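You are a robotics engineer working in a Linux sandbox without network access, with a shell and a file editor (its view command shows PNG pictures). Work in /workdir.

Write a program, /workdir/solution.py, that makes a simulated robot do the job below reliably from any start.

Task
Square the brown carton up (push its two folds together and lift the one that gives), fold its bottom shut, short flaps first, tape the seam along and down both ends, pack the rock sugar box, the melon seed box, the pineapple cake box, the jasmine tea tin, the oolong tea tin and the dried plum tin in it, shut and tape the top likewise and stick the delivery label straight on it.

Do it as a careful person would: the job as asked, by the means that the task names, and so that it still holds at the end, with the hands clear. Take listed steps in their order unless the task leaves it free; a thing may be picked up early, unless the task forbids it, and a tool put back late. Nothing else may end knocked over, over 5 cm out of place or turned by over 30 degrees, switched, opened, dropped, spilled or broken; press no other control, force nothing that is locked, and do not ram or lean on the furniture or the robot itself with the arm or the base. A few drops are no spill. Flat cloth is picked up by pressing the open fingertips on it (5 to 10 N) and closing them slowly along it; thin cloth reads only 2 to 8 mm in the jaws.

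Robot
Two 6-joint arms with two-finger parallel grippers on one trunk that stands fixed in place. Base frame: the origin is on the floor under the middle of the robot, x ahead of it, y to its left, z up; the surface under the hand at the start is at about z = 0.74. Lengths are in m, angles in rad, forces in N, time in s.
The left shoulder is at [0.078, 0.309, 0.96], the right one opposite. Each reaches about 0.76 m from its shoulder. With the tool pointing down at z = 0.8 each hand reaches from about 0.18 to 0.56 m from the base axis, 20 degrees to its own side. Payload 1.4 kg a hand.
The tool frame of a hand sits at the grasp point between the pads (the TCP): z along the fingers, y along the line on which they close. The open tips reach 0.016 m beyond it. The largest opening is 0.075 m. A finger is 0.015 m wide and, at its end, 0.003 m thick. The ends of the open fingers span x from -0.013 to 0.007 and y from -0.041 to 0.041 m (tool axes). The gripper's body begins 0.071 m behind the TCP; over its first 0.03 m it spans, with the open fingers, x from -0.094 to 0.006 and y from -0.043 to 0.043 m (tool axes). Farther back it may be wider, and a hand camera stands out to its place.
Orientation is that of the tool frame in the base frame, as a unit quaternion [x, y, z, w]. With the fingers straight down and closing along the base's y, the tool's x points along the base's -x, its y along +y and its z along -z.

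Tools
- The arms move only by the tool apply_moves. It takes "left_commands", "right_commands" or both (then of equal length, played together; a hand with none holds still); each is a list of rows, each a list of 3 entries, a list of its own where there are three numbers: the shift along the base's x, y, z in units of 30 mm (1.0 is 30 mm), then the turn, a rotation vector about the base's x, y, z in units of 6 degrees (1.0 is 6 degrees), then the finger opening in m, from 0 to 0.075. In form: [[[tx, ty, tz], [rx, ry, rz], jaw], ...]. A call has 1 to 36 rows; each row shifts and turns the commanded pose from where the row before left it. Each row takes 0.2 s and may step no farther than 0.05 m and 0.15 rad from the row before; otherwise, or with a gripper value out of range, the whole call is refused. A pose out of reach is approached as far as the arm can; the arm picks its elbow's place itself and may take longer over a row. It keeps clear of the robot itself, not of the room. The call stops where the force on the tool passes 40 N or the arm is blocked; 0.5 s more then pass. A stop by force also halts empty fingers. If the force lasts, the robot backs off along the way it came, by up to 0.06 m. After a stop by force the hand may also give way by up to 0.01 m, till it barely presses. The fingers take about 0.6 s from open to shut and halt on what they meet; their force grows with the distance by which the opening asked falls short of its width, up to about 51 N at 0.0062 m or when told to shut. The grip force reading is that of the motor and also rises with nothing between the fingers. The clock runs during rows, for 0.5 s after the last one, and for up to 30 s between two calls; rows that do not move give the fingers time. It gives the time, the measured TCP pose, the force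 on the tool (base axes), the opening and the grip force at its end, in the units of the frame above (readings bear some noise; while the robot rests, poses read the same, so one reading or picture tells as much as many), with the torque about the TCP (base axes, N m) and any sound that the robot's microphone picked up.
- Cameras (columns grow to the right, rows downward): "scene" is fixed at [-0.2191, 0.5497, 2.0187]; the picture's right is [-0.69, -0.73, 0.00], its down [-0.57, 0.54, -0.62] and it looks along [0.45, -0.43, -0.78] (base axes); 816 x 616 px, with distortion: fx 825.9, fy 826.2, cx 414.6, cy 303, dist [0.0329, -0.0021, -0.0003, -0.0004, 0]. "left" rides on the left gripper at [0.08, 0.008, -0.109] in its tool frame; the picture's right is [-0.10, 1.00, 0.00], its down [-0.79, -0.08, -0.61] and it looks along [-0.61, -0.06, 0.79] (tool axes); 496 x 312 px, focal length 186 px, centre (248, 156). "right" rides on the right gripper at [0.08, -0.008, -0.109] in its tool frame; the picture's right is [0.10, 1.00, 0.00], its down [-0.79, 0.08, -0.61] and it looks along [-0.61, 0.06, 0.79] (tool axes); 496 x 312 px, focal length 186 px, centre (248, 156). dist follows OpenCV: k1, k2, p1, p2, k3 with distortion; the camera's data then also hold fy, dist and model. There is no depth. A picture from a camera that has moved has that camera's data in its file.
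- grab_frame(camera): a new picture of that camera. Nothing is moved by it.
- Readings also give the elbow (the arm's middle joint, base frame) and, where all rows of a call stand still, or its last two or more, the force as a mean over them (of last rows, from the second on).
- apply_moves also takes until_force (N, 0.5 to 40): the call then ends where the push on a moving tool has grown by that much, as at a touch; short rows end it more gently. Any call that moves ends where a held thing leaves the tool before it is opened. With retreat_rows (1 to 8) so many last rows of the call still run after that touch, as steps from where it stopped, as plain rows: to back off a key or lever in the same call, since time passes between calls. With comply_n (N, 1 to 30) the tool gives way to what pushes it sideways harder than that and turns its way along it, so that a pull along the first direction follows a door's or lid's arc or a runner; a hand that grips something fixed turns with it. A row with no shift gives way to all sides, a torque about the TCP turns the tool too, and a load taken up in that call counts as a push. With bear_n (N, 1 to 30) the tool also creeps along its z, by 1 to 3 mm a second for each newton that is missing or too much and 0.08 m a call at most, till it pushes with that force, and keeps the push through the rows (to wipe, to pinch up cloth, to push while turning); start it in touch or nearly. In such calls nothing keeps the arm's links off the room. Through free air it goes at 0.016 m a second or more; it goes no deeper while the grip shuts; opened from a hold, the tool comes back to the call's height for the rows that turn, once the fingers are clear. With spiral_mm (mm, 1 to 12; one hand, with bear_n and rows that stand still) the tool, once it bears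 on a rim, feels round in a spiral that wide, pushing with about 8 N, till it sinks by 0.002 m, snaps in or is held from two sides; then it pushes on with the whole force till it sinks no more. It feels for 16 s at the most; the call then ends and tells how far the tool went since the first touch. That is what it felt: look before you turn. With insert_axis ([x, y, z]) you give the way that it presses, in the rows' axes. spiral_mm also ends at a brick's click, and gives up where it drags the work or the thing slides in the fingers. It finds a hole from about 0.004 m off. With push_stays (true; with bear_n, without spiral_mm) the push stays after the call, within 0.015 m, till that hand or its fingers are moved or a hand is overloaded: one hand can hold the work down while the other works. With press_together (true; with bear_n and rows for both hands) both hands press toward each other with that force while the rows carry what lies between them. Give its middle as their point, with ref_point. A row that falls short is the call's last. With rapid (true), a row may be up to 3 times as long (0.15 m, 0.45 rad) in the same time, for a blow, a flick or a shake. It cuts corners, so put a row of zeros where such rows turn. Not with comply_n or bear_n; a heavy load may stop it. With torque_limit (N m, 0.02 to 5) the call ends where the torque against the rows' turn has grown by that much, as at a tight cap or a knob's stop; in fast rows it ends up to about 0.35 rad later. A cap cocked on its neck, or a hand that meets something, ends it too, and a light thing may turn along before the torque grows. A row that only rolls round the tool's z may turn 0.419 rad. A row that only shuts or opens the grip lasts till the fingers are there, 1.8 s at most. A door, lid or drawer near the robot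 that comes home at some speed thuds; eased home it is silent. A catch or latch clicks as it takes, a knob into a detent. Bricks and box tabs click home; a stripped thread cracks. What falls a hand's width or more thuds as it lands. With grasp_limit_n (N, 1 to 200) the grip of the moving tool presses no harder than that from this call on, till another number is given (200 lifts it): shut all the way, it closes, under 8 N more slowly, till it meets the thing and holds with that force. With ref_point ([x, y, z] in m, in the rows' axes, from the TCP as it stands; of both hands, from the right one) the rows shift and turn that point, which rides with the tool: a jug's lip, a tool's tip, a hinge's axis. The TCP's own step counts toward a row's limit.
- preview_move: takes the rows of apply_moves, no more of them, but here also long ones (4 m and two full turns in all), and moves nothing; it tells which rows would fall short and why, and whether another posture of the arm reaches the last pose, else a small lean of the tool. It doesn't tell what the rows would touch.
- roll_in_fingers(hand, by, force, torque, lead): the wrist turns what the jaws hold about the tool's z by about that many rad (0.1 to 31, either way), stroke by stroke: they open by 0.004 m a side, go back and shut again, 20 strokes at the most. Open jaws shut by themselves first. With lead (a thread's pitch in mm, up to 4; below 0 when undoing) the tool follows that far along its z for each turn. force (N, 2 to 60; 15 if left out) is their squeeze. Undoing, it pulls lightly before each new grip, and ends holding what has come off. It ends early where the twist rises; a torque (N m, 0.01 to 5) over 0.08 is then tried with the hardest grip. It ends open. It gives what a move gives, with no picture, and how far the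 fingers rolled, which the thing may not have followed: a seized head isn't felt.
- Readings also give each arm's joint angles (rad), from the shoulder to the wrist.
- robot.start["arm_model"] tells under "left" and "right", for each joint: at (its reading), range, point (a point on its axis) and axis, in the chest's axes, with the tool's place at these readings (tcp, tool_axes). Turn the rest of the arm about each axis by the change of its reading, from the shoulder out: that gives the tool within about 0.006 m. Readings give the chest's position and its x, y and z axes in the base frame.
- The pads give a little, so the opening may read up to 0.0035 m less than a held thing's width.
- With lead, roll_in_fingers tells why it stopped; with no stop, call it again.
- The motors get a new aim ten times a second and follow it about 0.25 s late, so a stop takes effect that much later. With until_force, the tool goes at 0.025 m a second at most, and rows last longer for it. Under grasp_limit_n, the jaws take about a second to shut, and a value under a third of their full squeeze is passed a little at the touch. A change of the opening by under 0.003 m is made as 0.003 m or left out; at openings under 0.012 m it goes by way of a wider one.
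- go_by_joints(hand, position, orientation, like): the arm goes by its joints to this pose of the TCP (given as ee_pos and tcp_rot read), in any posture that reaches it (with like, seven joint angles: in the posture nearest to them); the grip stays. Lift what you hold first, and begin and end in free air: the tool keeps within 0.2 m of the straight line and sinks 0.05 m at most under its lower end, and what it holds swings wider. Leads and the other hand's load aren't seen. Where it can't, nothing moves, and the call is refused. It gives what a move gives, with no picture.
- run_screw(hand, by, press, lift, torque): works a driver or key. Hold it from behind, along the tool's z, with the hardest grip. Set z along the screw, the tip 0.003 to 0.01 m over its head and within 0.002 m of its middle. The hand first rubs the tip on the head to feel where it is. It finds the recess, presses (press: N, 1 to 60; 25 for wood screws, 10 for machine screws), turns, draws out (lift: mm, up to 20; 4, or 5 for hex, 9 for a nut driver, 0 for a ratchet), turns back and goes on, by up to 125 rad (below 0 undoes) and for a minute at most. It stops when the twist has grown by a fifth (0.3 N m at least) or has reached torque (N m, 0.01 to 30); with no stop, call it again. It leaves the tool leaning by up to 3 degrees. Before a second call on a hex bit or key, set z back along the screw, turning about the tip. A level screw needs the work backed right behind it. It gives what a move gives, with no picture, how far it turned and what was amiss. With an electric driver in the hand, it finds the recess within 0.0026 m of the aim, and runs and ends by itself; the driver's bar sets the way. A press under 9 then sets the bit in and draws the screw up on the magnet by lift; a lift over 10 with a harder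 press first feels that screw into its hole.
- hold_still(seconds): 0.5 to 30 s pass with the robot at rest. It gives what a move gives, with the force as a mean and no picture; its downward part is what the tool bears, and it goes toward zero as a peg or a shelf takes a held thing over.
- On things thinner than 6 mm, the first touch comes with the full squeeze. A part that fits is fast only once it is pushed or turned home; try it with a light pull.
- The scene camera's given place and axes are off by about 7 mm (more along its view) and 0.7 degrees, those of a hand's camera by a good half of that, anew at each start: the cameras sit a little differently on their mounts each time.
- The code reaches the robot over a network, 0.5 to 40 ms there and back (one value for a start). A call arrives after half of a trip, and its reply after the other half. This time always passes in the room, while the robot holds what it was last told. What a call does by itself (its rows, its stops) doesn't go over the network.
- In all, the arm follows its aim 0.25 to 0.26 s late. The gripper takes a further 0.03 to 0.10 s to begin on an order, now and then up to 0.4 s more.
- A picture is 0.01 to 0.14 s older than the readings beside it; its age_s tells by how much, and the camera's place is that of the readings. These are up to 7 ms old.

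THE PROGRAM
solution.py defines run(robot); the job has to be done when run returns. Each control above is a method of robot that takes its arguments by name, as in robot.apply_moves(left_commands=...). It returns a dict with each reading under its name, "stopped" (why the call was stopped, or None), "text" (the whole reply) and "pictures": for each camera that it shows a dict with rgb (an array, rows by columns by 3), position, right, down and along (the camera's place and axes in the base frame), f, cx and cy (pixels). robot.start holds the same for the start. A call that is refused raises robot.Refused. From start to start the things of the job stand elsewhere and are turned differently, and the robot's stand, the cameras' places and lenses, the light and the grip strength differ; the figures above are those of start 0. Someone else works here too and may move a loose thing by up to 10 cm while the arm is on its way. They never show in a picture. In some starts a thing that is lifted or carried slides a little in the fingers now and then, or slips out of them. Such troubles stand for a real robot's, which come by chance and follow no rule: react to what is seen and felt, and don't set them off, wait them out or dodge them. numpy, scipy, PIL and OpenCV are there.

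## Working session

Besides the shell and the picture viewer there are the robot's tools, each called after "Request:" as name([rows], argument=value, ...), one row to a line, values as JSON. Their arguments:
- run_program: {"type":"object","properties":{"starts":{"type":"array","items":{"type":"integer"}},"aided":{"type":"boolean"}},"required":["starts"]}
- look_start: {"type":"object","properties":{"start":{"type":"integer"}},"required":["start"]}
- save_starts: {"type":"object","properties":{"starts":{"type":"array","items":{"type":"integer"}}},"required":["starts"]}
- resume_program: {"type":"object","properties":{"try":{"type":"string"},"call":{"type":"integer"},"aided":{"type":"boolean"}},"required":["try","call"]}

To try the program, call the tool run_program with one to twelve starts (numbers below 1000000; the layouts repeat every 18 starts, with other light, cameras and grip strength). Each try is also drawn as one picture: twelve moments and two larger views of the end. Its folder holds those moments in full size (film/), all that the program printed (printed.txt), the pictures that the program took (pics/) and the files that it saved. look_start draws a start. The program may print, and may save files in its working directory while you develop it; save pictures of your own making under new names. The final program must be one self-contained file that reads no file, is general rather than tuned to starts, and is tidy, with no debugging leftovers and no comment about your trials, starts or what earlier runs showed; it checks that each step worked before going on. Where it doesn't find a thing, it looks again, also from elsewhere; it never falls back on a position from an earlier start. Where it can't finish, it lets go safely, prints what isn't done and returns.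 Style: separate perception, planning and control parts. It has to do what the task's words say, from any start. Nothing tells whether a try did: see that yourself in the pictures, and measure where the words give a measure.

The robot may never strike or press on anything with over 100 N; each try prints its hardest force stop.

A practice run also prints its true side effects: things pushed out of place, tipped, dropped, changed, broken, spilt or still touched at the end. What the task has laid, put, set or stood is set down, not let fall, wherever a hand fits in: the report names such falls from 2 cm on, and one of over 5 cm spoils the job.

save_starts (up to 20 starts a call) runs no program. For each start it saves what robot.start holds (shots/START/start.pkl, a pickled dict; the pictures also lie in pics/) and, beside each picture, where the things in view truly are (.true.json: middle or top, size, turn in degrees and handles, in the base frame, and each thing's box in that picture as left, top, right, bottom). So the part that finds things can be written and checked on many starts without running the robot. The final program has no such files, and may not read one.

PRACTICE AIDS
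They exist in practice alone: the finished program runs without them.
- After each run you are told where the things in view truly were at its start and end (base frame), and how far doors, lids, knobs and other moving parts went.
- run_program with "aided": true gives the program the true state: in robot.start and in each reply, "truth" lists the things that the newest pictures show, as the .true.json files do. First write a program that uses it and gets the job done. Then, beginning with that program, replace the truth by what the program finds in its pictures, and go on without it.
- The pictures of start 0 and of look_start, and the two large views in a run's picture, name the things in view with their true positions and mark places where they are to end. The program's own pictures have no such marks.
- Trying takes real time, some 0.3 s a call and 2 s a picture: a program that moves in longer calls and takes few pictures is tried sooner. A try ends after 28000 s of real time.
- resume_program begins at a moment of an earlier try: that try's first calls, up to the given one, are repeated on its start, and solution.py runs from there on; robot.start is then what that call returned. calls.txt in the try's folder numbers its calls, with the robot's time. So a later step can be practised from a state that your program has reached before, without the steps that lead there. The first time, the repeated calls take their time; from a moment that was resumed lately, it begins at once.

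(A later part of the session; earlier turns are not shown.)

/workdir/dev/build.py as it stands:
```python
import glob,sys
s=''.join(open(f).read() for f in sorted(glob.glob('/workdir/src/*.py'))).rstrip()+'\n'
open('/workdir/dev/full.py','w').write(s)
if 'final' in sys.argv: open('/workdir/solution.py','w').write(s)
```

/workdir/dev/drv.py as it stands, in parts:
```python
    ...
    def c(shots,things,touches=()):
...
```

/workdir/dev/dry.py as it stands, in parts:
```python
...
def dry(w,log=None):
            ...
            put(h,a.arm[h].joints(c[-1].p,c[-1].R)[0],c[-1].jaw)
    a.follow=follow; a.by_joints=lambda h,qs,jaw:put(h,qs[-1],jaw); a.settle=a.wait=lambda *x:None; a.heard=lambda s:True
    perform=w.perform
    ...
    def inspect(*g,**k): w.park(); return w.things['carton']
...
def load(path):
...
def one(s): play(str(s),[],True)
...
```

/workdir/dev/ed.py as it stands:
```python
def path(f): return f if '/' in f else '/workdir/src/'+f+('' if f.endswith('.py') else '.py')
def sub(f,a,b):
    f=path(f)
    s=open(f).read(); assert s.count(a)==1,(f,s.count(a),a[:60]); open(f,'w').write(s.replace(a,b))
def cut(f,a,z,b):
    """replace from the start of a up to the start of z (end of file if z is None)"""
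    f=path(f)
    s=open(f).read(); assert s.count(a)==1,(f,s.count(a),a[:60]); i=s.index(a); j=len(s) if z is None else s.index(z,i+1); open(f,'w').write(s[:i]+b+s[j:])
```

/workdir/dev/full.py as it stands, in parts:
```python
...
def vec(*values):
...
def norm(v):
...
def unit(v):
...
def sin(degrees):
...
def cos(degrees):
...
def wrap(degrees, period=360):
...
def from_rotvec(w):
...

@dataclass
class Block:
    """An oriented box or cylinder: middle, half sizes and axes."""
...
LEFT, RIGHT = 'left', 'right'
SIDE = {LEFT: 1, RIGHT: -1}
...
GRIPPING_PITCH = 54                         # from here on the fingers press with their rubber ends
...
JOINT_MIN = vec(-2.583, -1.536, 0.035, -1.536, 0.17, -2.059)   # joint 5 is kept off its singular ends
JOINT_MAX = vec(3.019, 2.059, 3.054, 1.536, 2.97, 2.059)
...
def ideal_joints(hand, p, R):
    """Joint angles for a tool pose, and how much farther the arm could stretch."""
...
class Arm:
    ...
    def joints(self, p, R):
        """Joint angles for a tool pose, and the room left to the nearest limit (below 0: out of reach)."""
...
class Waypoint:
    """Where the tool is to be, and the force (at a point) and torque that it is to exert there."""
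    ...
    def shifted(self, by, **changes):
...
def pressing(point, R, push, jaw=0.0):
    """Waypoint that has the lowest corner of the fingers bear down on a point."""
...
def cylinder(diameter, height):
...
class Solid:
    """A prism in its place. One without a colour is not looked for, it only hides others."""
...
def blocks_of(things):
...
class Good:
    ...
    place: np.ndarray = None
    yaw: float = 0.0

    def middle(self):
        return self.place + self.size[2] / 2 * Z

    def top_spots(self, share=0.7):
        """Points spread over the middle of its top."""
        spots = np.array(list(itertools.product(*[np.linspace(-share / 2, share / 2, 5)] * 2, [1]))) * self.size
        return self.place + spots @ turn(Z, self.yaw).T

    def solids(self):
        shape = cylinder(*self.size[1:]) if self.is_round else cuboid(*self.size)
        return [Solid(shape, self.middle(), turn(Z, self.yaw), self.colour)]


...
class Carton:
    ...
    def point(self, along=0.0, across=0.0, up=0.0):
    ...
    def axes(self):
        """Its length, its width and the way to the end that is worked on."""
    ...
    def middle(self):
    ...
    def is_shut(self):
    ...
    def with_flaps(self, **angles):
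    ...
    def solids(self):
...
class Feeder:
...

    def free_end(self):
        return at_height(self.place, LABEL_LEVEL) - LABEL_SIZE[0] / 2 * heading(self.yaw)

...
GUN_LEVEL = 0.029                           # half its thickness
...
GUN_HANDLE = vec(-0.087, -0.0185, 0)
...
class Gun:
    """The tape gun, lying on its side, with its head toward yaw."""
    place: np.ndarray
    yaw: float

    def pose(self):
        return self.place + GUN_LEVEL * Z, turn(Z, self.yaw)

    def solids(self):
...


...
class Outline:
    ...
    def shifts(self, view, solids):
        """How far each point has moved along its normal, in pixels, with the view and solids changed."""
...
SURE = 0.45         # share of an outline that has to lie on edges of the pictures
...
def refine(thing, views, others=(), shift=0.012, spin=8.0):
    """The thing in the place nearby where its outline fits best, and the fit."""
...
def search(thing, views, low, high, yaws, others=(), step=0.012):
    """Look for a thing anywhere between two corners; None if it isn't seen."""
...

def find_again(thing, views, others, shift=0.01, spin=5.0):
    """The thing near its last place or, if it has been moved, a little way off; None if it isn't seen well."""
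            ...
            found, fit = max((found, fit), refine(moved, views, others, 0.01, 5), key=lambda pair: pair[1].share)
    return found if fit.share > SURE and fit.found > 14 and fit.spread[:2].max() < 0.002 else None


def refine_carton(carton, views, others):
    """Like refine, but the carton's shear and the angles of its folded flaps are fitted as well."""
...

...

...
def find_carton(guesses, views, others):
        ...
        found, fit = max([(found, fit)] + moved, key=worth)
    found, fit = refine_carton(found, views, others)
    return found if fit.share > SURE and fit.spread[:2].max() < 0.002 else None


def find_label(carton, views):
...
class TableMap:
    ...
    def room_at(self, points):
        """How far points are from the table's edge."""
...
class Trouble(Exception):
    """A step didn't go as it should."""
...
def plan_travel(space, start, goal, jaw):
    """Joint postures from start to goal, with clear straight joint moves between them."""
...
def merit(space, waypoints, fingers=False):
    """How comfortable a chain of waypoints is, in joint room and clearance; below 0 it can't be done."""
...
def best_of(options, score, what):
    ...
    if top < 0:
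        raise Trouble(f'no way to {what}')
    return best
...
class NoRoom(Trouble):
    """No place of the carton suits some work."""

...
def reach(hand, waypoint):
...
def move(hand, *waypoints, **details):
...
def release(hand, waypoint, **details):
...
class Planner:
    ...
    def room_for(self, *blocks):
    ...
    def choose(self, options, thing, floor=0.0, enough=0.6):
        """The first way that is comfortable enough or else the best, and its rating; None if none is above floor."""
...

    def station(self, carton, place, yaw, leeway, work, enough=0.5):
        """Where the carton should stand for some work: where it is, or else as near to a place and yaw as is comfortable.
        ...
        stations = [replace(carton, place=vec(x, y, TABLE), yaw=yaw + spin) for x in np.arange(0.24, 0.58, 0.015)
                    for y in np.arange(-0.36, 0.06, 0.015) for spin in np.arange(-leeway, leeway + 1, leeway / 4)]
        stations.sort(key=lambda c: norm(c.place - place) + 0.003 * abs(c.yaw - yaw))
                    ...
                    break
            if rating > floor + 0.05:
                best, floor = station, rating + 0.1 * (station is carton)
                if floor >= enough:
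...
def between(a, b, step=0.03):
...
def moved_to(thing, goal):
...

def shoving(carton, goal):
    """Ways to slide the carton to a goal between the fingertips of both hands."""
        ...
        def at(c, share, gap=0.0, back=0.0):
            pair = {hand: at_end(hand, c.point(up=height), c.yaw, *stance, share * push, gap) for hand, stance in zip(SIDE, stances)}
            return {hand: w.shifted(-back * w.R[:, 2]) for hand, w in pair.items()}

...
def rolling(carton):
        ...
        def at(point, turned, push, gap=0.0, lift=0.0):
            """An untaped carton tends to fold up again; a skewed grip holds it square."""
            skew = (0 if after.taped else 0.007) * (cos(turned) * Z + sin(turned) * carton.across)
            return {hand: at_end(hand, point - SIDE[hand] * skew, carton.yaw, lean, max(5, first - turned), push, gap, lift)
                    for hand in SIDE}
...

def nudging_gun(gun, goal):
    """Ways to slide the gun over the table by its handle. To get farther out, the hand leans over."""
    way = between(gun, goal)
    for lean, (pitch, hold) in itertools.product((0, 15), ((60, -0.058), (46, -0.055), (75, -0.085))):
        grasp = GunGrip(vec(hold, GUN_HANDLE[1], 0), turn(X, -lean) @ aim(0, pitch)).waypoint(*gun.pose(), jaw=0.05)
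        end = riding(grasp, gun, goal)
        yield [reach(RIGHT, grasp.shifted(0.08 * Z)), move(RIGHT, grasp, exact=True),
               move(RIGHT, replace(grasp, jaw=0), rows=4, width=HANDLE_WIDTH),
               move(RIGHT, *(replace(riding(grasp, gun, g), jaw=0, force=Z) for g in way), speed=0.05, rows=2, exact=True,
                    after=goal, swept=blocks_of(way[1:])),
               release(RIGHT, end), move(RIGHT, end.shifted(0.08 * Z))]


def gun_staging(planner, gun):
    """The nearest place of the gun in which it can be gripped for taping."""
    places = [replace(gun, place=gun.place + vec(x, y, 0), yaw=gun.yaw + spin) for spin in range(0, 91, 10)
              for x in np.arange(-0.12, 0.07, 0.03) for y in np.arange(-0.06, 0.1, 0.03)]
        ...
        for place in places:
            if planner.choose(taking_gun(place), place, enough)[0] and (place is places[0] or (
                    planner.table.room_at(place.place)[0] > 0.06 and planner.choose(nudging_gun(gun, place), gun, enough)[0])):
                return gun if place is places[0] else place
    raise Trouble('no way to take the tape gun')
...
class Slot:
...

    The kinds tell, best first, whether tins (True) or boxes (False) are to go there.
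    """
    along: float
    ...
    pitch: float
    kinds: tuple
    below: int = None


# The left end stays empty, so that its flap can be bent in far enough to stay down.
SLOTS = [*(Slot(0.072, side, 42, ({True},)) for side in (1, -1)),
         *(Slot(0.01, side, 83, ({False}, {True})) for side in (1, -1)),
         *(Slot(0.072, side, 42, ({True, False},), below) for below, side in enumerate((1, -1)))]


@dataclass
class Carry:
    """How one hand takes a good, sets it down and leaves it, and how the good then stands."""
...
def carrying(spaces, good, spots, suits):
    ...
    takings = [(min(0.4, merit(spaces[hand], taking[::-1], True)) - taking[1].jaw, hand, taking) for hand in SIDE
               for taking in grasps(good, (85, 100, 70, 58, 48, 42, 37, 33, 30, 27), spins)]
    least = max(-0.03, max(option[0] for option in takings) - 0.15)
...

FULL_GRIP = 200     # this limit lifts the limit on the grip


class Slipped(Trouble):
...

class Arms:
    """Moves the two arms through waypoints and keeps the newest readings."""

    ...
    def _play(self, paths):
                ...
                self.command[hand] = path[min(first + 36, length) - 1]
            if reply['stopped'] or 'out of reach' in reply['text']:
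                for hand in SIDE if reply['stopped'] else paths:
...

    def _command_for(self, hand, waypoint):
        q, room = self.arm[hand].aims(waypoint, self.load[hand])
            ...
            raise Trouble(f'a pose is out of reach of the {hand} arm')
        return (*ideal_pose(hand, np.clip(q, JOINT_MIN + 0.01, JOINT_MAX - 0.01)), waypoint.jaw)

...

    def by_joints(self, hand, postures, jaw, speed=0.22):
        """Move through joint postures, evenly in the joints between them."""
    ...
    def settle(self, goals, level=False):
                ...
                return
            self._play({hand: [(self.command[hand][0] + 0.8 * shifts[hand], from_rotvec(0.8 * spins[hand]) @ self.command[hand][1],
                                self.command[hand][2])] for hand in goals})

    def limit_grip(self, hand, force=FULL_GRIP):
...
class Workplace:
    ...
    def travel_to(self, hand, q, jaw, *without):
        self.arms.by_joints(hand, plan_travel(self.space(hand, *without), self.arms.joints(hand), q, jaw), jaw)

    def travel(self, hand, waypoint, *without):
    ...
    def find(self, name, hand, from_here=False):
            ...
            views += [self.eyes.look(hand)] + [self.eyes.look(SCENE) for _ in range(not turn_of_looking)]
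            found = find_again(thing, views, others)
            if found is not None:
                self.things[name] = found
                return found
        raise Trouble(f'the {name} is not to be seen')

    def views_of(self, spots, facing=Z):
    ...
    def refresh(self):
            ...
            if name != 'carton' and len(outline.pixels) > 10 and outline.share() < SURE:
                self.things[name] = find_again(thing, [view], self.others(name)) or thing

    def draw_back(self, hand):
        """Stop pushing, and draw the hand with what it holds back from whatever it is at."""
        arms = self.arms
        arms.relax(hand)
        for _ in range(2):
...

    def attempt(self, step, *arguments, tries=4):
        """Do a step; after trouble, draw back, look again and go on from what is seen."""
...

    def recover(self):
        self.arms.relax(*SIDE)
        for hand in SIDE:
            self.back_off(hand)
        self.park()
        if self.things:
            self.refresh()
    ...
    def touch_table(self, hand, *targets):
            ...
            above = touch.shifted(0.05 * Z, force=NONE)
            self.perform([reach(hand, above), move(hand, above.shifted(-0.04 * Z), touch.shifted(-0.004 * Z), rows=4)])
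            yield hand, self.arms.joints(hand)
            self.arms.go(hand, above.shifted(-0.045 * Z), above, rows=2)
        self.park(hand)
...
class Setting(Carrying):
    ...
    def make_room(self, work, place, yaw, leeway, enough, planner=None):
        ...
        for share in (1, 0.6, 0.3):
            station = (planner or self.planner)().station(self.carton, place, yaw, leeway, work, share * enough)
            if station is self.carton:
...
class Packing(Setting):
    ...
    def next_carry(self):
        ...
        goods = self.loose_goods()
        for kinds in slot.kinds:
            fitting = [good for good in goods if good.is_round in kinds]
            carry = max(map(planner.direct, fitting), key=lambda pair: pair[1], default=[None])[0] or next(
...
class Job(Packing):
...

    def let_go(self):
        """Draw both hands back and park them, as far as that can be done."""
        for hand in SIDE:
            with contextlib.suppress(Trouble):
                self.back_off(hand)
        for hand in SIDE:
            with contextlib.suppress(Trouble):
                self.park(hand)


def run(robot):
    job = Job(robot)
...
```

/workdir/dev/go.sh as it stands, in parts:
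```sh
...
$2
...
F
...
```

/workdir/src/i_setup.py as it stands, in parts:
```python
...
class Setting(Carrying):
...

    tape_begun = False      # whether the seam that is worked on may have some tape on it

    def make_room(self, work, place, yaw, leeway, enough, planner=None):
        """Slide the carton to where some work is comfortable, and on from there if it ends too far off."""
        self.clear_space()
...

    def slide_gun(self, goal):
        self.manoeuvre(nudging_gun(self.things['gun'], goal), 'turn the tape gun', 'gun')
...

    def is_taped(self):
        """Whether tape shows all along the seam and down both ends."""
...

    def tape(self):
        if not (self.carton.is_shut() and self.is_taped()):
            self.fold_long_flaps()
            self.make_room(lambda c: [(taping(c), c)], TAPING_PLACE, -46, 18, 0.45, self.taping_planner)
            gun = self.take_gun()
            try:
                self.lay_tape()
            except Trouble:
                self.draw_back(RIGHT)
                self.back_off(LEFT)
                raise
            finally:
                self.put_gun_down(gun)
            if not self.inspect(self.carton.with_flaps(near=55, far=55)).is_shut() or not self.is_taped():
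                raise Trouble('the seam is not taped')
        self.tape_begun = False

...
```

View /workdir/v/a.png

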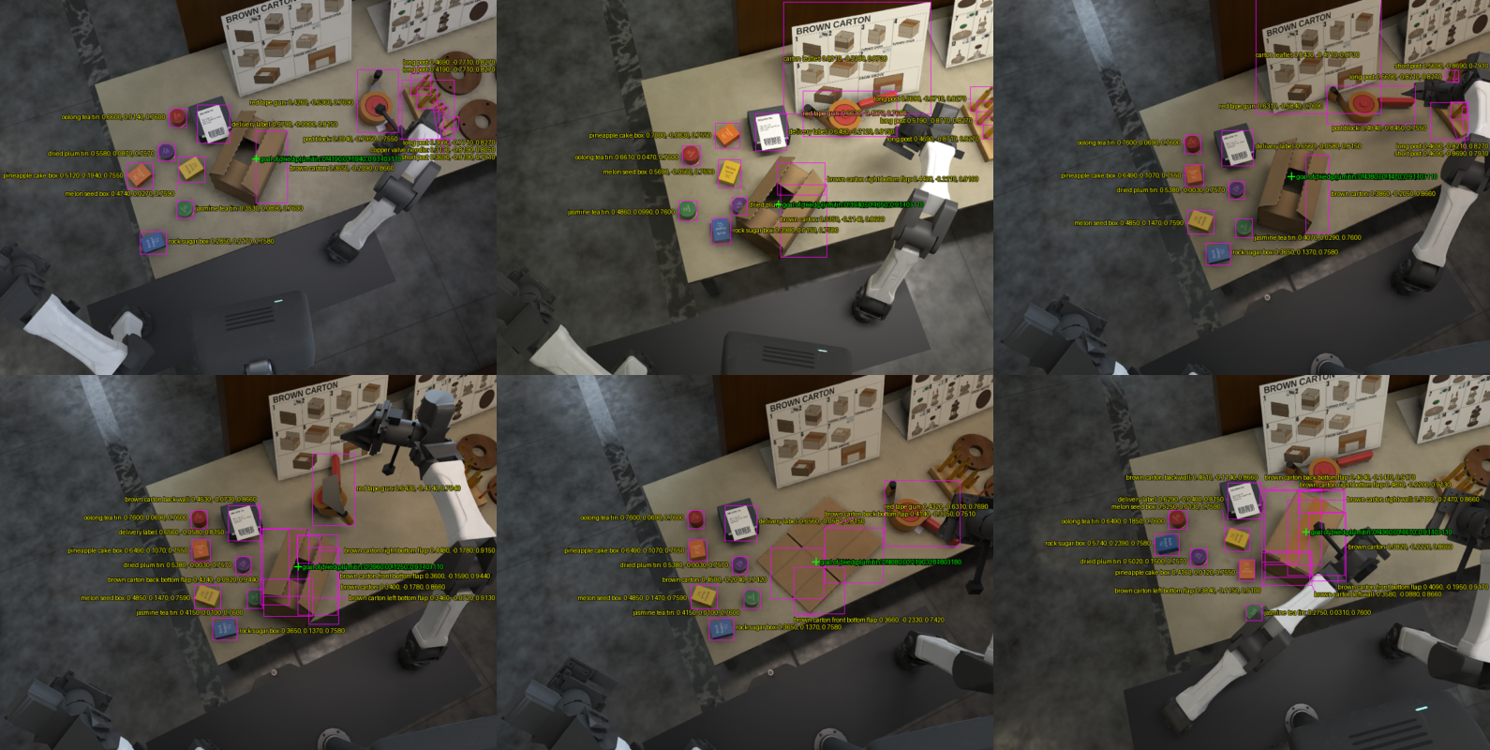

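```bash
cd /workdir
cat > /tmp/e1.py <<'E'
import sys; sys.path.insert(0,'/workdir/dev')
from ed import *
# control: resync, singular elbow
sub('g_control','''class Arms:
    """Moves''','''class FellShort(Trouble):
    """An arm could not take a pose that it was told to."""


class Arms:
    """Moves''')
cut('g_control',"            if reply['stopped'] or 'out of reach' in reply['text']:","    def _command_for",'''            if reply['stopped']:
                self.command = {hand: (*self.read_pose(hand), self.command[hand][2]) for hand in SIDE}
                raise (Slipped if 'left the tool' in reply['stopped'] else Trouble)(reply['stopped'].split(';')[0])
            if 'out of reach' in reply['text']:
                for hand in paths:
                    self._restart(hand)
                raise FellShort('a pose is out of reach')

    def _restart(self, hand):
        """Make the commanded pose the present one."""
        self.command[hand] = (*self.read_pose(hand), self.command[hand][2])
        with contextlib.suppress(Trouble):
            self._call('go_by_joints', hand=hand, position=self.reply[hand + '_ee_pos'],
                       orientation=self.reply[hand + '_tcp_rot'], like=self.reply[hand + '_joint angles'])

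''')
sub('g_control',"np.clip(q, JOINT_MIN + 0.01, JOINT_MAX - 0.01)","np.clip(q, LEAST_AIMS, JOINT_MAX - 0.01)")
sub('g_control',"FULL_GRIP = 200     # this limit lifts the limit on the grip\n","FULL_GRIP = 200     # this limit lifts the limit on the grip\nLEAST_AIMS = JOINT_MIN + vec(0.01, 0.01, 0.3, 0.01, 0.01, 0.01)     # the elbow is never quite stretched\n")
sub('g_control','''            self._play({hand: [(self.command[hand][0] + 0.8 * shifts[hand], from_rotvec(0.8 * spins[hand]) @ self.command[hand][1],
                                self.command[hand][2])] for hand in goals})
''','''            commands = {hand: [(p + 0.8 * shifts[hand], from_rotvec(0.8 * spins[hand]) @ R, jaw)]
                        for hand, (p, R, jaw) in self.command.items() if hand in goals}
            for hand, ((p, R, _),) in commands.items():
                q = ideal_joints(hand, p, R)[0]
                if (q < LEAST_AIMS).any() or (q > JOINT_MAX).any():
                    return
            self._play(commands)
''')
sub('h_work','''        self.arms.by_joints(hand, plan_travel(self.space(hand, *without), self.arms.joints(hand), q, jaw), jaw)
''','''        def go(speed):
            self.arms.by_joints(hand, plan_travel(self.space(hand, *without), self.arms.joints(hand), q, jaw), jaw, speed)

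        try:
            go(0.22)
        except FellShort:
            go(0.1)
''')
sub('g_control',"def by_joints(self, hand, postures, jaw, speed=0.22):","def by_joints(self, hand, postures, jaw, speed):")
sub('/workdir/dev/dry.py',"a.by_joints=lambda h,qs,jaw:","a.by_joints=lambda h,qs,jaw,sp:")
# flaps seen nearly upright
sub('d_wfind','''    found, fit = refine_carton(found, views, others)
    return found if''','''    found, fit = refine_carton(found, views, others)
    if isinstance(found, Carton):       # so slight a lean can't be told from none
        found = found.with_flaps(**{side: 0.0 for side, angle in found.flaps.items() if abs(angle) < 6})
    return found if''')
# stations that can be reached
sub('f0_plan','''    def station(self, carton, place, yaw, leeway, work, enough=0.5):''','''    def can_slide(self, carton):
        """Whether the hands can get at the carton to slide it."""
        return self.choose(shifting(carton, carton), carton, 0.15, 0.15)[0] is not None

    def station(self, carton, place, yaw, leeway, work, enough, is_in_reach):''')
sub('f0_plan',"np.arange(-0.36, 0.06, 0.015) for spin","np.arange(-0.36, 0.13, 0.015) for spin")
sub('f0_plan',"""            if rating > floor + 0.05:
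                best, floor = station""","""            if rating > floor + 0.05 and (station is carton or is_in_reach(station)):
                best, floor = station""")
sub('f0_plan','"""No place of the carton suits some work."""','"""There is no way to do some work."""')
sub('i_setup',"station(self.carton, place, yaw, leeway, work, share * enough)","station(self.carton, place, yaw, leeway, work, share * enough,\n                                                          self.planner().can_slide)")
sub('h_work',"            raise Trouble(f'no way to {what}')","            raise NoRoom(f'no way to {what}')")
# skewed shoving
sub('f1_carton','''def shoving(carton, goal):''','''def skew(carton):
    """An untaped carton tends to fold up again; fingertips that are so far out of line hold it square."""
    return 0 if carton.taped or carton.is_shut() else 0.007


def shoving(carton, goal):''')
sub('f1_carton','''            pair = {hand: at_end(hand, c.point(up=height), c.yaw, *stance, share * push, gap) for hand, stance in zip(SIDE, stances)}
''','''            pair = {hand: at_end(hand, c.point(up=height) - SIDE[hand] * skew(c) * c.axes()[:, 1], c.yaw, *stance,
                                 share * push, gap) for hand, stance in zip(SIDE, stances)}
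''')
sub('f1_carton','''            """An untaped carton tends to fold up again; a skewed grip holds it square."""
            skew = (0 if after.taped else 0.007) * (cos(turned) * Z + sin(turned) * carton.across)
            return {hand: at_end(hand, point - SIDE[hand] * skew, carton.yaw,''','''            off = skew(carton) * (cos(turned) * Z + sin(turned) * carton.across)
            return {hand: at_end(hand, point - SIDE[hand] * off, carton.yaw,''')
# touches
sub('h_work','''            self.perform([reach(hand, above), move(hand, above.shifted(-0.04 * Z), touch.shifted(-0.004 * Z), rows=4)])
            yield hand, self.arms.joints(hand)
''','''            self.travel(hand, above)
            with contextlib.suppress(Trouble):
                self.perform([move(hand, above.shifted(-0.04 * Z), touch.shifted(-0.004 * Z), rows=4)])
                yield hand, self.arms.joints(hand)
''')
sub('f5_goods',"(85, 100, 70, 58, 48, 42, 37, 33, 30, 27)","(85, 100, 70, 115, 58, 130, 48, 42, 37, 33, 30, 27)")
E
python3 /tmp/e1.py; python3 dev/build.py; cd dev; cat > t41.py <<'E'
from dry import *
w=oload('114_start64/trouble'); print(w.things.keys(),len(w.packed)); g=w.things['rock sugar box']; print(g.place,g.yaw)
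sp=w.space(LEFT,g.name); r=[]
for t in grasps(g,(85,100,70,115,58,130,48),[side + skew for skew in (0, 14, -14) for side in (90, 270, 0, 180)]):
    r.append((merit(sp,t[::-1],True),why(sp,t[1]),why(sp,t[0])))
for x in sorted(r)[::-1][:5]: print(x)
w=dry(w); t=time.time(); c=w.next_carry(); print(c.hand,c.result.place,time.time()-t)
E
OMP_NUM_THREADS=1 python3 t41.py 2>&1 | tail -12 | cut -c1-330
```

```text
dict_keys(['carton', 'feeder', 'rock sugar box', 'gun']) 5
[0.21  0.304 0.74 ] -27.529049245649073
(np.float64(0.5568850185440233), 'room 0.49 q [  5.  47. 116.  60.  95.  -4.] clr 0.011 block [0.   0.   0.45] 0.020 ball -43 table 0.011', 'room 0.31 q [  5.  36. 116.  70.  95.  -4.] clr 0.020 block [0.   0.   0.45] 0.020 ball -43 table 0.071')
(np.float64(0.5568596348850319), 'room 0.53 q [ 12.  46. 118.  58.  99. -10.] clr 0.011 block [0.   0.   0.45] 0.011 ball -43 table 0.011', 'room 0.34 q [ 12.  35. 118.  69.  99. -10.] clr 0.011 block [0.   0.   0.45] 0.011 ball -43 table 0.071')
(np.float64(0.20272507905475262), 'room 0.58 q [ 19.  44. 121.  55. 104. -16.] clr 0.004 block [0.   0.   0.45] 0.004 ball -43 table 0.011', 'room 0.38 q [ 19.  33. 121.  66. 104. -16.] clr 0.004 block [0.   0.   0.45] 0.004 ball -43 table 0.071')
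(np.float64(0.05450519308386626), 'room 0.59 q [-25.  44. 122.  54.  75.  21.] clr 0.001 block [0.   0.   0.45] 0.001 ball -44 table 0.011', 'room 0.39 q [-24.  32. 122.  66.  75.  21.] clr 0.001 block [0.   0.   0.45] 0.001 ball -44 table 0.071')
(np.float64(-0.017351603476588144), 'room 0.67 q [-31.  42. 127.  49.  71.  27.] clr -0.000 block [0.   0.   0.45] -0.000 ball -44 table 0.011', 'room 0.46 q [-31.  29. 127.  62.  70.  27.] clr -0.000 block [0.   0.   0.45] -0.000 ball -44 table 0.071')
left [ 0.38 -0.    0.74] 0.07638669013977051
```

```bash
cd /workdir; cat > /tmp/e1.py <<'E'
import sys; sys.path.insert(0,'/workdir/dev')
from ed import *
sub('c_things','''    """The tape gun, lying on its side, with its head toward yaw."""
    place: np.ndarray
    yaw: float

    def pose(self):
        return self.place + GUN_LEVEL * Z, turn(Z, self.yaw)
''','''    """The tape gun, lying on its side with its head toward yaw; flipped, it has its roll under its plate."""
    place: np.ndarray
    yaw: float
    flipped: bool = False

    def pose(self):
        return self.place + GUN_LEVEL * Z, turn(Z, self.yaw) @ turn(X, 180 * self.flipped)

    def handle(self, along):
        p, R = self.pose()
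        return p + R @ vec(along, GUN_HANDLE[1], 0)

    def ways_up(self):
        return [replace(self, flipped=flipped) for flipped in (False, True)]
''')
cut('f3_tape','def nudging_gun(gun, goal):','def gun_staging','''def nudging_gun(gun, goal):
    """Ways to slide the gun over the table by its handle. To get farther out, the hand leans over."""
    way = between(gun, goal)
    holds = ((60, -0.058), (46, -0.055), (75, -0.085), (60, -0.125), (90, -0.125), (105, -0.135), (125, -0.135))
    for lean, (pitch, hold), flip in itertools.product((0, 15, -15, 30, -30), holds, (0, 180)):
        R = turn(Z, gun.yaw) @ turn(X, -lean) @ aim(0, pitch, flip)
        grasp = Waypoint(gun.handle(hold) + abs(lean) / 7000 * Z, R, 0.05)
        end = riding(grasp, gun, goal)
        yield [reach(RIGHT, grasp.shifted(0.08 * Z)), move(RIGHT, grasp, exact=True),
               move(RIGHT, replace(grasp, jaw=0), rows=4, width=(HANDLE_WIDTH[0], HANDLE_WIDTH[1] + abs(lean) / 2000)),
               move(RIGHT, *(replace(riding(grasp, gun, g), jaw=0, force=Z) for g in way), speed=0.05, rows=2, exact=True,
                    after=goal, swept=blocks_of(way[1:])),
               release(RIGHT, end), move(RIGHT, end.shifted(0.08 * Z))]


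''')
E
python3 /tmp/e1.py; python3 dev/build.py; cd dev; cat > t42.py <<'E'
from dry import *
import multiprocessing
w=oload('110_start53/3'); P=w.planner('gun','carton'); g=w.things['gun']; print(g.place,g.yaw,[(b.middle[1].round(2),(b.middle-b.half)[0].round(2)) for b in w.fixtures])
def row(yaw):
    s=f'yaw {yaw}\n'
    for y in (-0.3,-0.4,-0.5,-0.6):
        for x in np.arange(0.3,0.76,0.04):
            G=Gun(vec(x,y,TABLE),yaw); r=P.choose([[replace(l,swept=()) for l in o] for o in nudging_gun(G,G)],G,0,0.3)[1]
            s+='x' if P.room_for(*blocks_of([G]))<0 else '.' if r<=0 else str(min(9,int(r*10)))
        s+='  '
    return s
print('\n'.join(multiprocessing.Pool(2).map(row,range(-150,181,30))))
E
OMP_NUM_THREADS=1 python3 t42.py 2>&1 | tail -32 | cut -c1-630; grep -n "def aim" -A8 ../src/a_geometry.py
```

```text
[ 0.431 -0.499  0.74 ] 5.4542766375454095 [(np.float64(-0.92), np.float64(0.72)), (np.float64(-0.86), np.float64(0.56)), (np.float64(-0.8), np.float64(0.43)), (np.float64(-0.74), np.float64(0.36)), (np.float64(-0.68), np.float64(0.47)), (np.float64(-0.62), np.float64(0.86)), (np.float64(-0.56), np.float64(0.74)), (np.float64(-0.5), np.float64(0.74)), (np.float64(-0.44), np.float64(0.74)), (np.float64(-0.38), np.float64(0.74)), (np.float64(-0.32), np.float64(0.74)), (np.float64(-0.26), np.float64(0.74)), (np.float64(-0.2), np.float64(0.74)), (np.float64(-0.14), np.float64(0.74))]
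yaw -150
44939820.x.x  44469390..xx  44469990x..x  3433xxx0.x.x  
yaw -120
444479730.xx  4444463331xx  9998764465xx  9999xxx491xx  
yaw -90
4446789644xx  9999999997xx  9999999937xx  99xxxx9644xx  
yaw -60
6999999995xx  6999999999xx  699999999xxx  5x9xx99999xx  
yaw -30
.49999999xxx  .49999999xxx  449999999xxx  99xxx3666xxx  
yaw 0
..2999999xxx  x6699999xxxx  99999999xxxx  999969733xxx  
yaw 30
6799999999xx  99999999x7xx  9999999xxxxx  798643x...xx  
yaw 60
999999997xxx  46999997xxxx  44448343.xxx  853......xxx  
yaw 90
4443456637xx  4434593433xx  3411......xx  3x..x.....xx  
yaw 120
44433699.x.x  4487999...xx  51000....xxx  ..xx.......x  
yaw 150
4487950.x.xx  493940...x.x  599400...x.x  .x........xx  
yaw 180
4964800....x  4959600....x  4769400.xxxx  93663x0....x  
83:def aim(toward, pitch, roll=0):
84-    """Tool frame with the fingers toward an azimuth, pitched below the level, closing level."""
85-    return frame(cos(pitch) * heading(toward) - sin(pitch) * Z, heading(toward + 90)) @ turn(Z, roll)
86-
87-
88-def box_distance(local, half, is_round):
89-    """Distance of points from a box or an upright cylinder about the origin; below 0 inside."""
90-    d = np.abs(local)
91-    d[..., 0] = np.where(is_round, np.hypot(d[..., 0], d[..., 1]), d[..., 0])
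```

```bash
cd /workdir; cat > /tmp/e1.py <<'E'
import sys; sys.path.insert(0,'/workdir/dev')
from ed import *
sub('f3_tape','''exact=True,
                    after=goal, swept=blocks_of(way[1:])),
               release(RIGHT, end), move(RIGHT, end.shifted(0.08 * Z))]
''','''exact=True,
                    after=goal),
               release(RIGHT, end), move(RIGHT, end.shifted(0.08 * Z))]


def drawing_gun(gun, goal):
    """Ways to draw the gun over the table, without turning it, by a fingertip that bears on the middle of its roll."""
    for pitch, swing in itertools.product((62, GRIPPING_PITCH), (0, 25, -25)):
        def at(g, bear=0.0, up=0.0, drag=0.0):
            point = g.solids()[0].middle + (GUN_LEVEL + up) * Z
            return replace(pressing(point, turn(Z, swing) @ outward(RIGHT, point, pitch), 0),
                           force=drag * unit(goal.place - gun.place) - bear * Z)

        yield [reach(RIGHT, at(gun, up=0.07)), move(RIGHT, at(gun, up=0.01), exact=True), move(RIGHT, at(gun, 9), rows=3),
               move(RIGHT, *(at(g, 9, drag=5.5) for g in between(gun, goal)), speed=0.05, rows=2, after=goal),
               move(RIGHT, at(goal, 4), at(goal), at(goal, up=0.07), rows=3)]


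def sliding_gun(planner, ways, gun, goal, enough=0.1):
    """The legs of one of the ways from gun to goal, if there is room for it; else None."""
    def room(*places):
        return min(planner.room_for(*blocks_of(places)), *(planner.table.room_at(g.place)[0] - 0.055 for g in places))

    if room(*between(gun, goal)[1:]) < min(enough * 0.02, room(gun)):
        return None
    return planner.choose(ways(gun, goal), gun, enough, max(enough, 0.4))[0]


def gun_toward(planner, gun, goal):
    """The legs that slide the gun to a goal or, from an awkward place, a part of the way."""
    def by_handle(start):
        stops = [replace(start, place=start.place + share * (goal.place - start.place) + aside * Y,
                         yaw=start.yaw + share * wrap(goal.yaw - start.yaw))
                 for share in (0.7, 0.4) for aside in (0, 0.05, 0.1)]
        return next(filter(None, (sliding_gun(planner, nudging_gun, start, stop) for stop in [moved_to(start, goal), *stops])), None)

    def by_roll():
        stops = [replace(gun, place=vec(x, y, TABLE)) for x in np.arange(0.32, 0.6, 0.04) for y in np.arange(-0.56, -0.3, 0.04)]
        for stop in sorted(stops, key=lambda stop: norm(stop.place - gun.place) + norm(stop.place - goal.place - 0.1 * Y)):
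            legs = norm(stop.place - gun.place) > 0.03 and sliding_gun(planner, drawing_gun, gun, stop)
            if legs and by_handle(stop):
                return legs
        raise NoRoom('no way to move the tape gun')

    return by_handle(gun) or by_roll()
''')
sub('f3_tape','''            if planner.choose(taking_gun(place), place, enough)[0] and (place is places[0] or (
                    planner.table.room_at(place.place)[0] > 0.06 and planner.choose(nudging_gun(gun, place), gun, enough)[0])):
''','''            if planner.choose(taking_gun(place), place, enough)[0] and (
                    place is places[0] or sliding_gun(planner, nudging_gun, gun, place, enough)):
''')
cut('i_setup','    def slide_gun(self, goal):','    def is_taped','''    def slide_gun(self, goal, slack):
        """Slide the gun until it is near enough to a goal."""
        for _ in range(7):
            gun = self.things['gun']
            if norm(gun.place - goal.place) + 0.0014 * abs(wrap(gun.yaw - goal.yaw)) < slack:
                return
            self.park()
            self.perform(gun_toward(self.planner('gun'), gun, goal), 'gun')
            self.park(RIGHT)
            self.find('gun', RIGHT)
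        raise Trouble('the tape gun does not go where it should')

    def put_gun_home(self):
        if self.find('gun', RIGHT).flipped:
            raise Trouble('the tape gun lies upside down')
        self.slide_gun(self.gun_home, 0.03)

    def take_gun(self):
        self.slide_gun(gun_staging(self.planner('gun'), self.find('gun', RIGHT)), 0.012)
        self.manoeuvre(taking_gun(self.things['gun']), 'take the tape gun', 'gun')
        grasp, self.arms.load[RIGHT] = self.arms.here(RIGHT), TAPING_GRIP.load()
        self.gun_taken = self.things.pop('gun')
        self.perform([move(RIGHT, grasp.shifted(0.01 * Z), grasp.shifted(0.06 * Z), rows=4, width=HANDLE_WIDTH)])

    def put_gun_down(self):
        """Lay the gun back as it lay."""
        down = TAPING_GRIP.waypoint(*self.gun_taken.pose())
        self.park(LEFT)
        self.perform([reach(RIGHT, down.shifted(0.06 * Z)), move(RIGHT, down.shifted(0.012 * Z), rows=4, exact=True),
                      move(RIGHT, down.shifted(0.002 * Z), rows=4, width=HANDLE_WIDTH)])
        self.arms.load[RIGHT], self.things['gun'], self.gun_taken = None, self.gun_taken, None
        self.perform([move(RIGHT, down, rows=4), release(RIGHT, replace(down, jaw=0.05)),
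                      move(RIGHT, down.shifted(0.085 * Z, jaw=0.05))])

    def free_hands(self):
        """The gun is laid down first. If it has slipped out of the fingers, it is looked for later."""
        if self.gun_taken and self.arms.width(RIGHT) > HANDLE_WIDTH[0] / 2:
            self.draw_back(RIGHT)
            self.back_off(LEFT)
            self.put_gun_down()
        elif self.gun_taken:
            self.things['gun'], self.gun_taken, self.gun_fell = self.gun_taken, None, True
        super().free_hands()

''')
cut('i_setup','''    def tape(self):''','\n\n# ====' if '\n\n# ====' in open('/workdir/src/i_setup.py').read()[200:] else None,'''    def tape(self):
        if self.gun_fell:
            self.put_gun_home()
            self.gun_fell = False
        if not (self.carton.is_shut() and self.is_taped()):
            self.fold_long_flaps()
            self.make_room(lambda c: [(taping(c), c)], TAPING_PLACE, -46, 18, 0.45, self.taping_planner)
            self.take_gun()
            self.lay_tape()
            self.put_gun_down()
            if not self.inspect(self.carton.with_flaps(near=55, far=55)).is_shut() or not self.is_taped():
                raise Trouble('the seam is not taped')
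        self.tape_begun = False


''')
sub('i_setup','''    tape_begun = False      # whether the seam that is worked on may have some tape on it
''','''    tape_begun = False      # whether the seam that is worked on may have some tape on it
    gun_taken = None        # how the gun lay, while it is in the hand
    gun_fell = False
''')
sub('h_work','''    def recover(self):
        self.arms.relax(*SIDE)
        for hand in SIDE:
            self.back_off(hand)
        self.park()
''','''    def free_hands(self):
        for hand in SIDE:
            self.back_off(hand)

    def recover(self):
        self.arms.relax(*SIDE)
        self.free_hands()
        self.park()
''')
sub('h_work','''            found = find_again(thing, views, others)
            if found is not None:
                self.things[name] = found
                return found
        raise Trouble(f'the {name} is not to be seen')
''','''            found = find_again(thing, views, others) or turn_of_looking and find_fallen(thing, views, others)
            if found:
                self.things[name] = found
                return found
        raise Trouble(f'the {name} is not to be seen')
''')
sub('h_work','''                self.things[name] = find_again(thing, [view], self.others(name)) or thing
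''','''                self.things[name] = find_again(thing, [view], self.others(name)) or thing
                if self.things[name] is thing:
                    with contextlib.suppress(Trouble):
                        self.find(name, LEFT if thing.place[1] > 0 else RIGHT)
                    self.park()
''')
sub('d_wfind','''def refine_carton(''','''def find_fallen(thing, views, others):
    """The thing anywhere on the table, whichever way up; None if it isn't seen."""
    yaws = np.zeros(1) if isinstance(thing, Good) else np.arange(-180, 180, 12)
    found = filter(None, (search(lying, views, (0.15, -0.85), (0.9, 0.5), yaws, others, 0.015) for lying in thing.ways_up()))
    found, fit = max((refine(candidate, views, others, 0.01, 5) for candidate in found), default=(None, None),
                     key=lambda pair: pair[1].found * pair[1].share ** 2)
    return found if found and is_sure(fit) else None


def refine_carton(''')
sub('d_wfind','''    return found if fit.share > SURE and fit.found > 14 and fit.spread[:2].max() < 0.002 else None
''','''    return found if is_sure(fit) else None
''')
sub('d_wfind','''def find_again(''','''def is_sure(fit):
    return fit.share > SURE and fit.found > 14 and fit.spread[:2].max() < 0.002


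def find_again(''')
sub('c_things','''    yaw: float = 0.0

    def middle(self):
        return self.place + self.size[2] / 2 * Z
''','''    yaw: float = 0.0
    rolls: bool = False     # a tin on its side, which is handled like a box

    def middle(self):
        return self.place + self.size[2] / 2 * Z

    def ways_up(self):
        if self.is_round or self.rolls:
            height, diameter, _ = sorted(self.size)
            return [replace(self, size=(diameter, diameter, height), is_round=True, rolls=False),
                    replace(self, size=(height, diameter, diameter), is_round=False, rolls=True)]
        a, b, c = sorted(self.size)
        return [replace(self, size=size) for size in ((b, c, a), (a, c, b), (a, b, c))]
''')
sub('c_things','''    def solids(self):
        shape = cylinder(*self.size[1:]) if''','''    def solids(self):
        if self.rolls:
            return [Solid(cylinder(self.size[1], self.size[0]), self.middle(), turn(Z, self.yaw) @ turn(Y, 90), self.colour)]
        shape = cylinder(*self.size[1:]) if''')
sub('c_things','''    def free_end(self):''','''    def ways_up(self):
        return [self]

    def free_end(self):''')
sub('j_pack','''        for kinds in slot.kinds:
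            fitting = [good for good in goods if good.is_round in kinds]''','''        for kinds in slot.kinds:
            fitting = [good for good in goods if good.is_round in kinds and good.size[2] < slot.room]''')
cut('f5_goods','    kinds: tuple\n','@dataclass\nclass Carry','''    kinds: tuple
    room: float
    below: int = None


# The left end stays empty, so that its flap can be bent in far enough to stay down.
SLOTS = [*(Slot(0.072, side, 42, ({True}, {False}), 0.053) for side in (1, -1)),
         *(Slot(0.01, side, 83, ({False}, {True}), 0.09) for side in (1, -1)),
         *(Slot(0.072, side, 42, ({True, False},), 0.053, below) for below, side in enumerate((1, -1)))]


''')
sub('f5_goods','''are to go there.
''','''are to go there; room is for their height.
''')
cut('k_job','    def let_go(self):','def run(','''    def let_go(self):
        """Lay down what is held, draw both hands back and park them, as far as that can be done."""
        for step in (self.free_hands, self.free_hands, *(functools.partial(self.park, hand) for hand in SIDE)):
            with contextlib.suppress(Trouble):
                step()


''')
sub('h_work','def attempt(self, step, *arguments, tries=4):','def attempt(self, step, *arguments, tries=4):')
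E
python3 /tmp/e1.py; python3 dev/build.py; sed -n 95,150p src/i_setup.py | tail -32; cd dev; cat > t42.py <<'E'
from dry import *
import multiprocessing
def go(a):
    s,x,y,yaw=a
    w=dry(oload(s)); w.things['gun']=Gun(vec(x,y,TABLE),yaw); t=time.process_time(); out=[]
    c=w.carton; w.things['carton']=replace(c,place=vec(0.44,-0.14,TABLE),yaw=-46)
    pf=w.perform
    def p(legs,n): out.append(f'{len(legs)}:{legs[3].after.place[:2].round(2)}{legs[3].after.yaw:.0f}'); pf(legs,n)
    w.perform=p
    try: w.put_gun_home()
    except Trouble as e: out.append(str(e))
    print(a,*out,f'{time.process_time()-t:.0f}s',flush=True)
multiprocessing.Pool(2).map(go,[(s,*g) for s in ('110_start53/3','114_start54/3') for g in ((0.663,-0.497,92),(0.631,-0.584,64),(0.62,-0.42,70),(0.54,-0.45,180),(0.5,-0.45,-100))],1)
E
OMP_NUM_THREADS=1 python3 t42.py 2>&1 | tail -32 | cut -c1-330
```

```text
            for view in self.views_of(spots, facing):
                covered |= tape_shown(view, self.carton, spots, facing)
                if covered.all():
                    break
            if covered.mean() < 0.8:
                return False
        return True

    def lay_tape(self):
        """With the gun in hand, run it over the seam. Where tape lies already, none is heard to come off the roll."""
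        sound = None if self.tape_begun else 'rip'
        self.tape_begun, self.arms.sounds = True, []
        self.manoeuvre(taping(self.carton, sound), 'tape the seam', floor=-0.3)

    def taping_planner(self):
        planner = self.planner('carton', 'gun')
        planner.loads = {LEFT: None, RIGHT: TAPING_GRIP.load()}
        return planner

    def tape(self):
        if self.gun_fell:
            self.put_gun_home()
            self.gun_fell = False
        if not (self.carton.is_shut() and self.is_taped()):
            self.fold_long_flaps()
            self.make_room(lambda c: [(taping(c), c)], TAPING_PLACE, -46, 18, 0.45, self.taping_planner)
            self.take_gun()
            self.lay_tape()
            self.put_gun_down()
            if not self.inspect(self.carton.with_flaps(near=55, far=55)).is_shut() or not self.is_taped():
                raise Trouble('the seam is not taped')
        self.tape_begun = False
('110_start53/3', 0.631, -0.584, 64) 5:[ 0.52 -0.48]64 6:[ 0.43 -0.5 ]5 0s
('110_start53/3', 0.62, -0.42, 70) 6:[ 0.43 -0.5 ]5 0s
('110_start53/3', 0.663, -0.497, 92) 5:[ 0.56 -0.44]92 6:[ 0.43 -0.5 ]5 1s
('110_start53/3', 0.54, -0.45, 180) 5:[ 0.44 -0.4 ]180 6:[ 0.43 -0.47]58 6:[ 0.43 -0.5 ]5 1s
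('114_start54/3', 0.663, -0.497, 92) 5:[ 0.56 -0.48]92 6:[ 0.43 -0.6 ]5 0s
('114_start54/3', 0.631, -0.584, 64) 5:[ 0.48 -0.52]64 6:[ 0.43 -0.6 ]5 0s
('114_start54/3', 0.62, -0.42, 70) 6:[ 0.43 -0.6 ]5 0s
('110_start53/3', 0.5, -0.45, -100) 5:[ 0.44 -0.44]-100 6:[ 0.43 -0.5 ]5 1s
('114_start54/3', 0.5, -0.45, -100) 5:[ 0.44 -0.48]-100 6:[ 0.43 -0.6 ]5 1s
('114_start54/3', 0.54, -0.45, 180) 5:[ 0.44 -0.44]180 6:[ 0.43 -0.5 ]57 6:[ 0.43 -0.6 ]5 3s
```

```bash
cd /workdir; dev/go.sh "0,tries=5,quiet=True"
```

```text
(no output)
```

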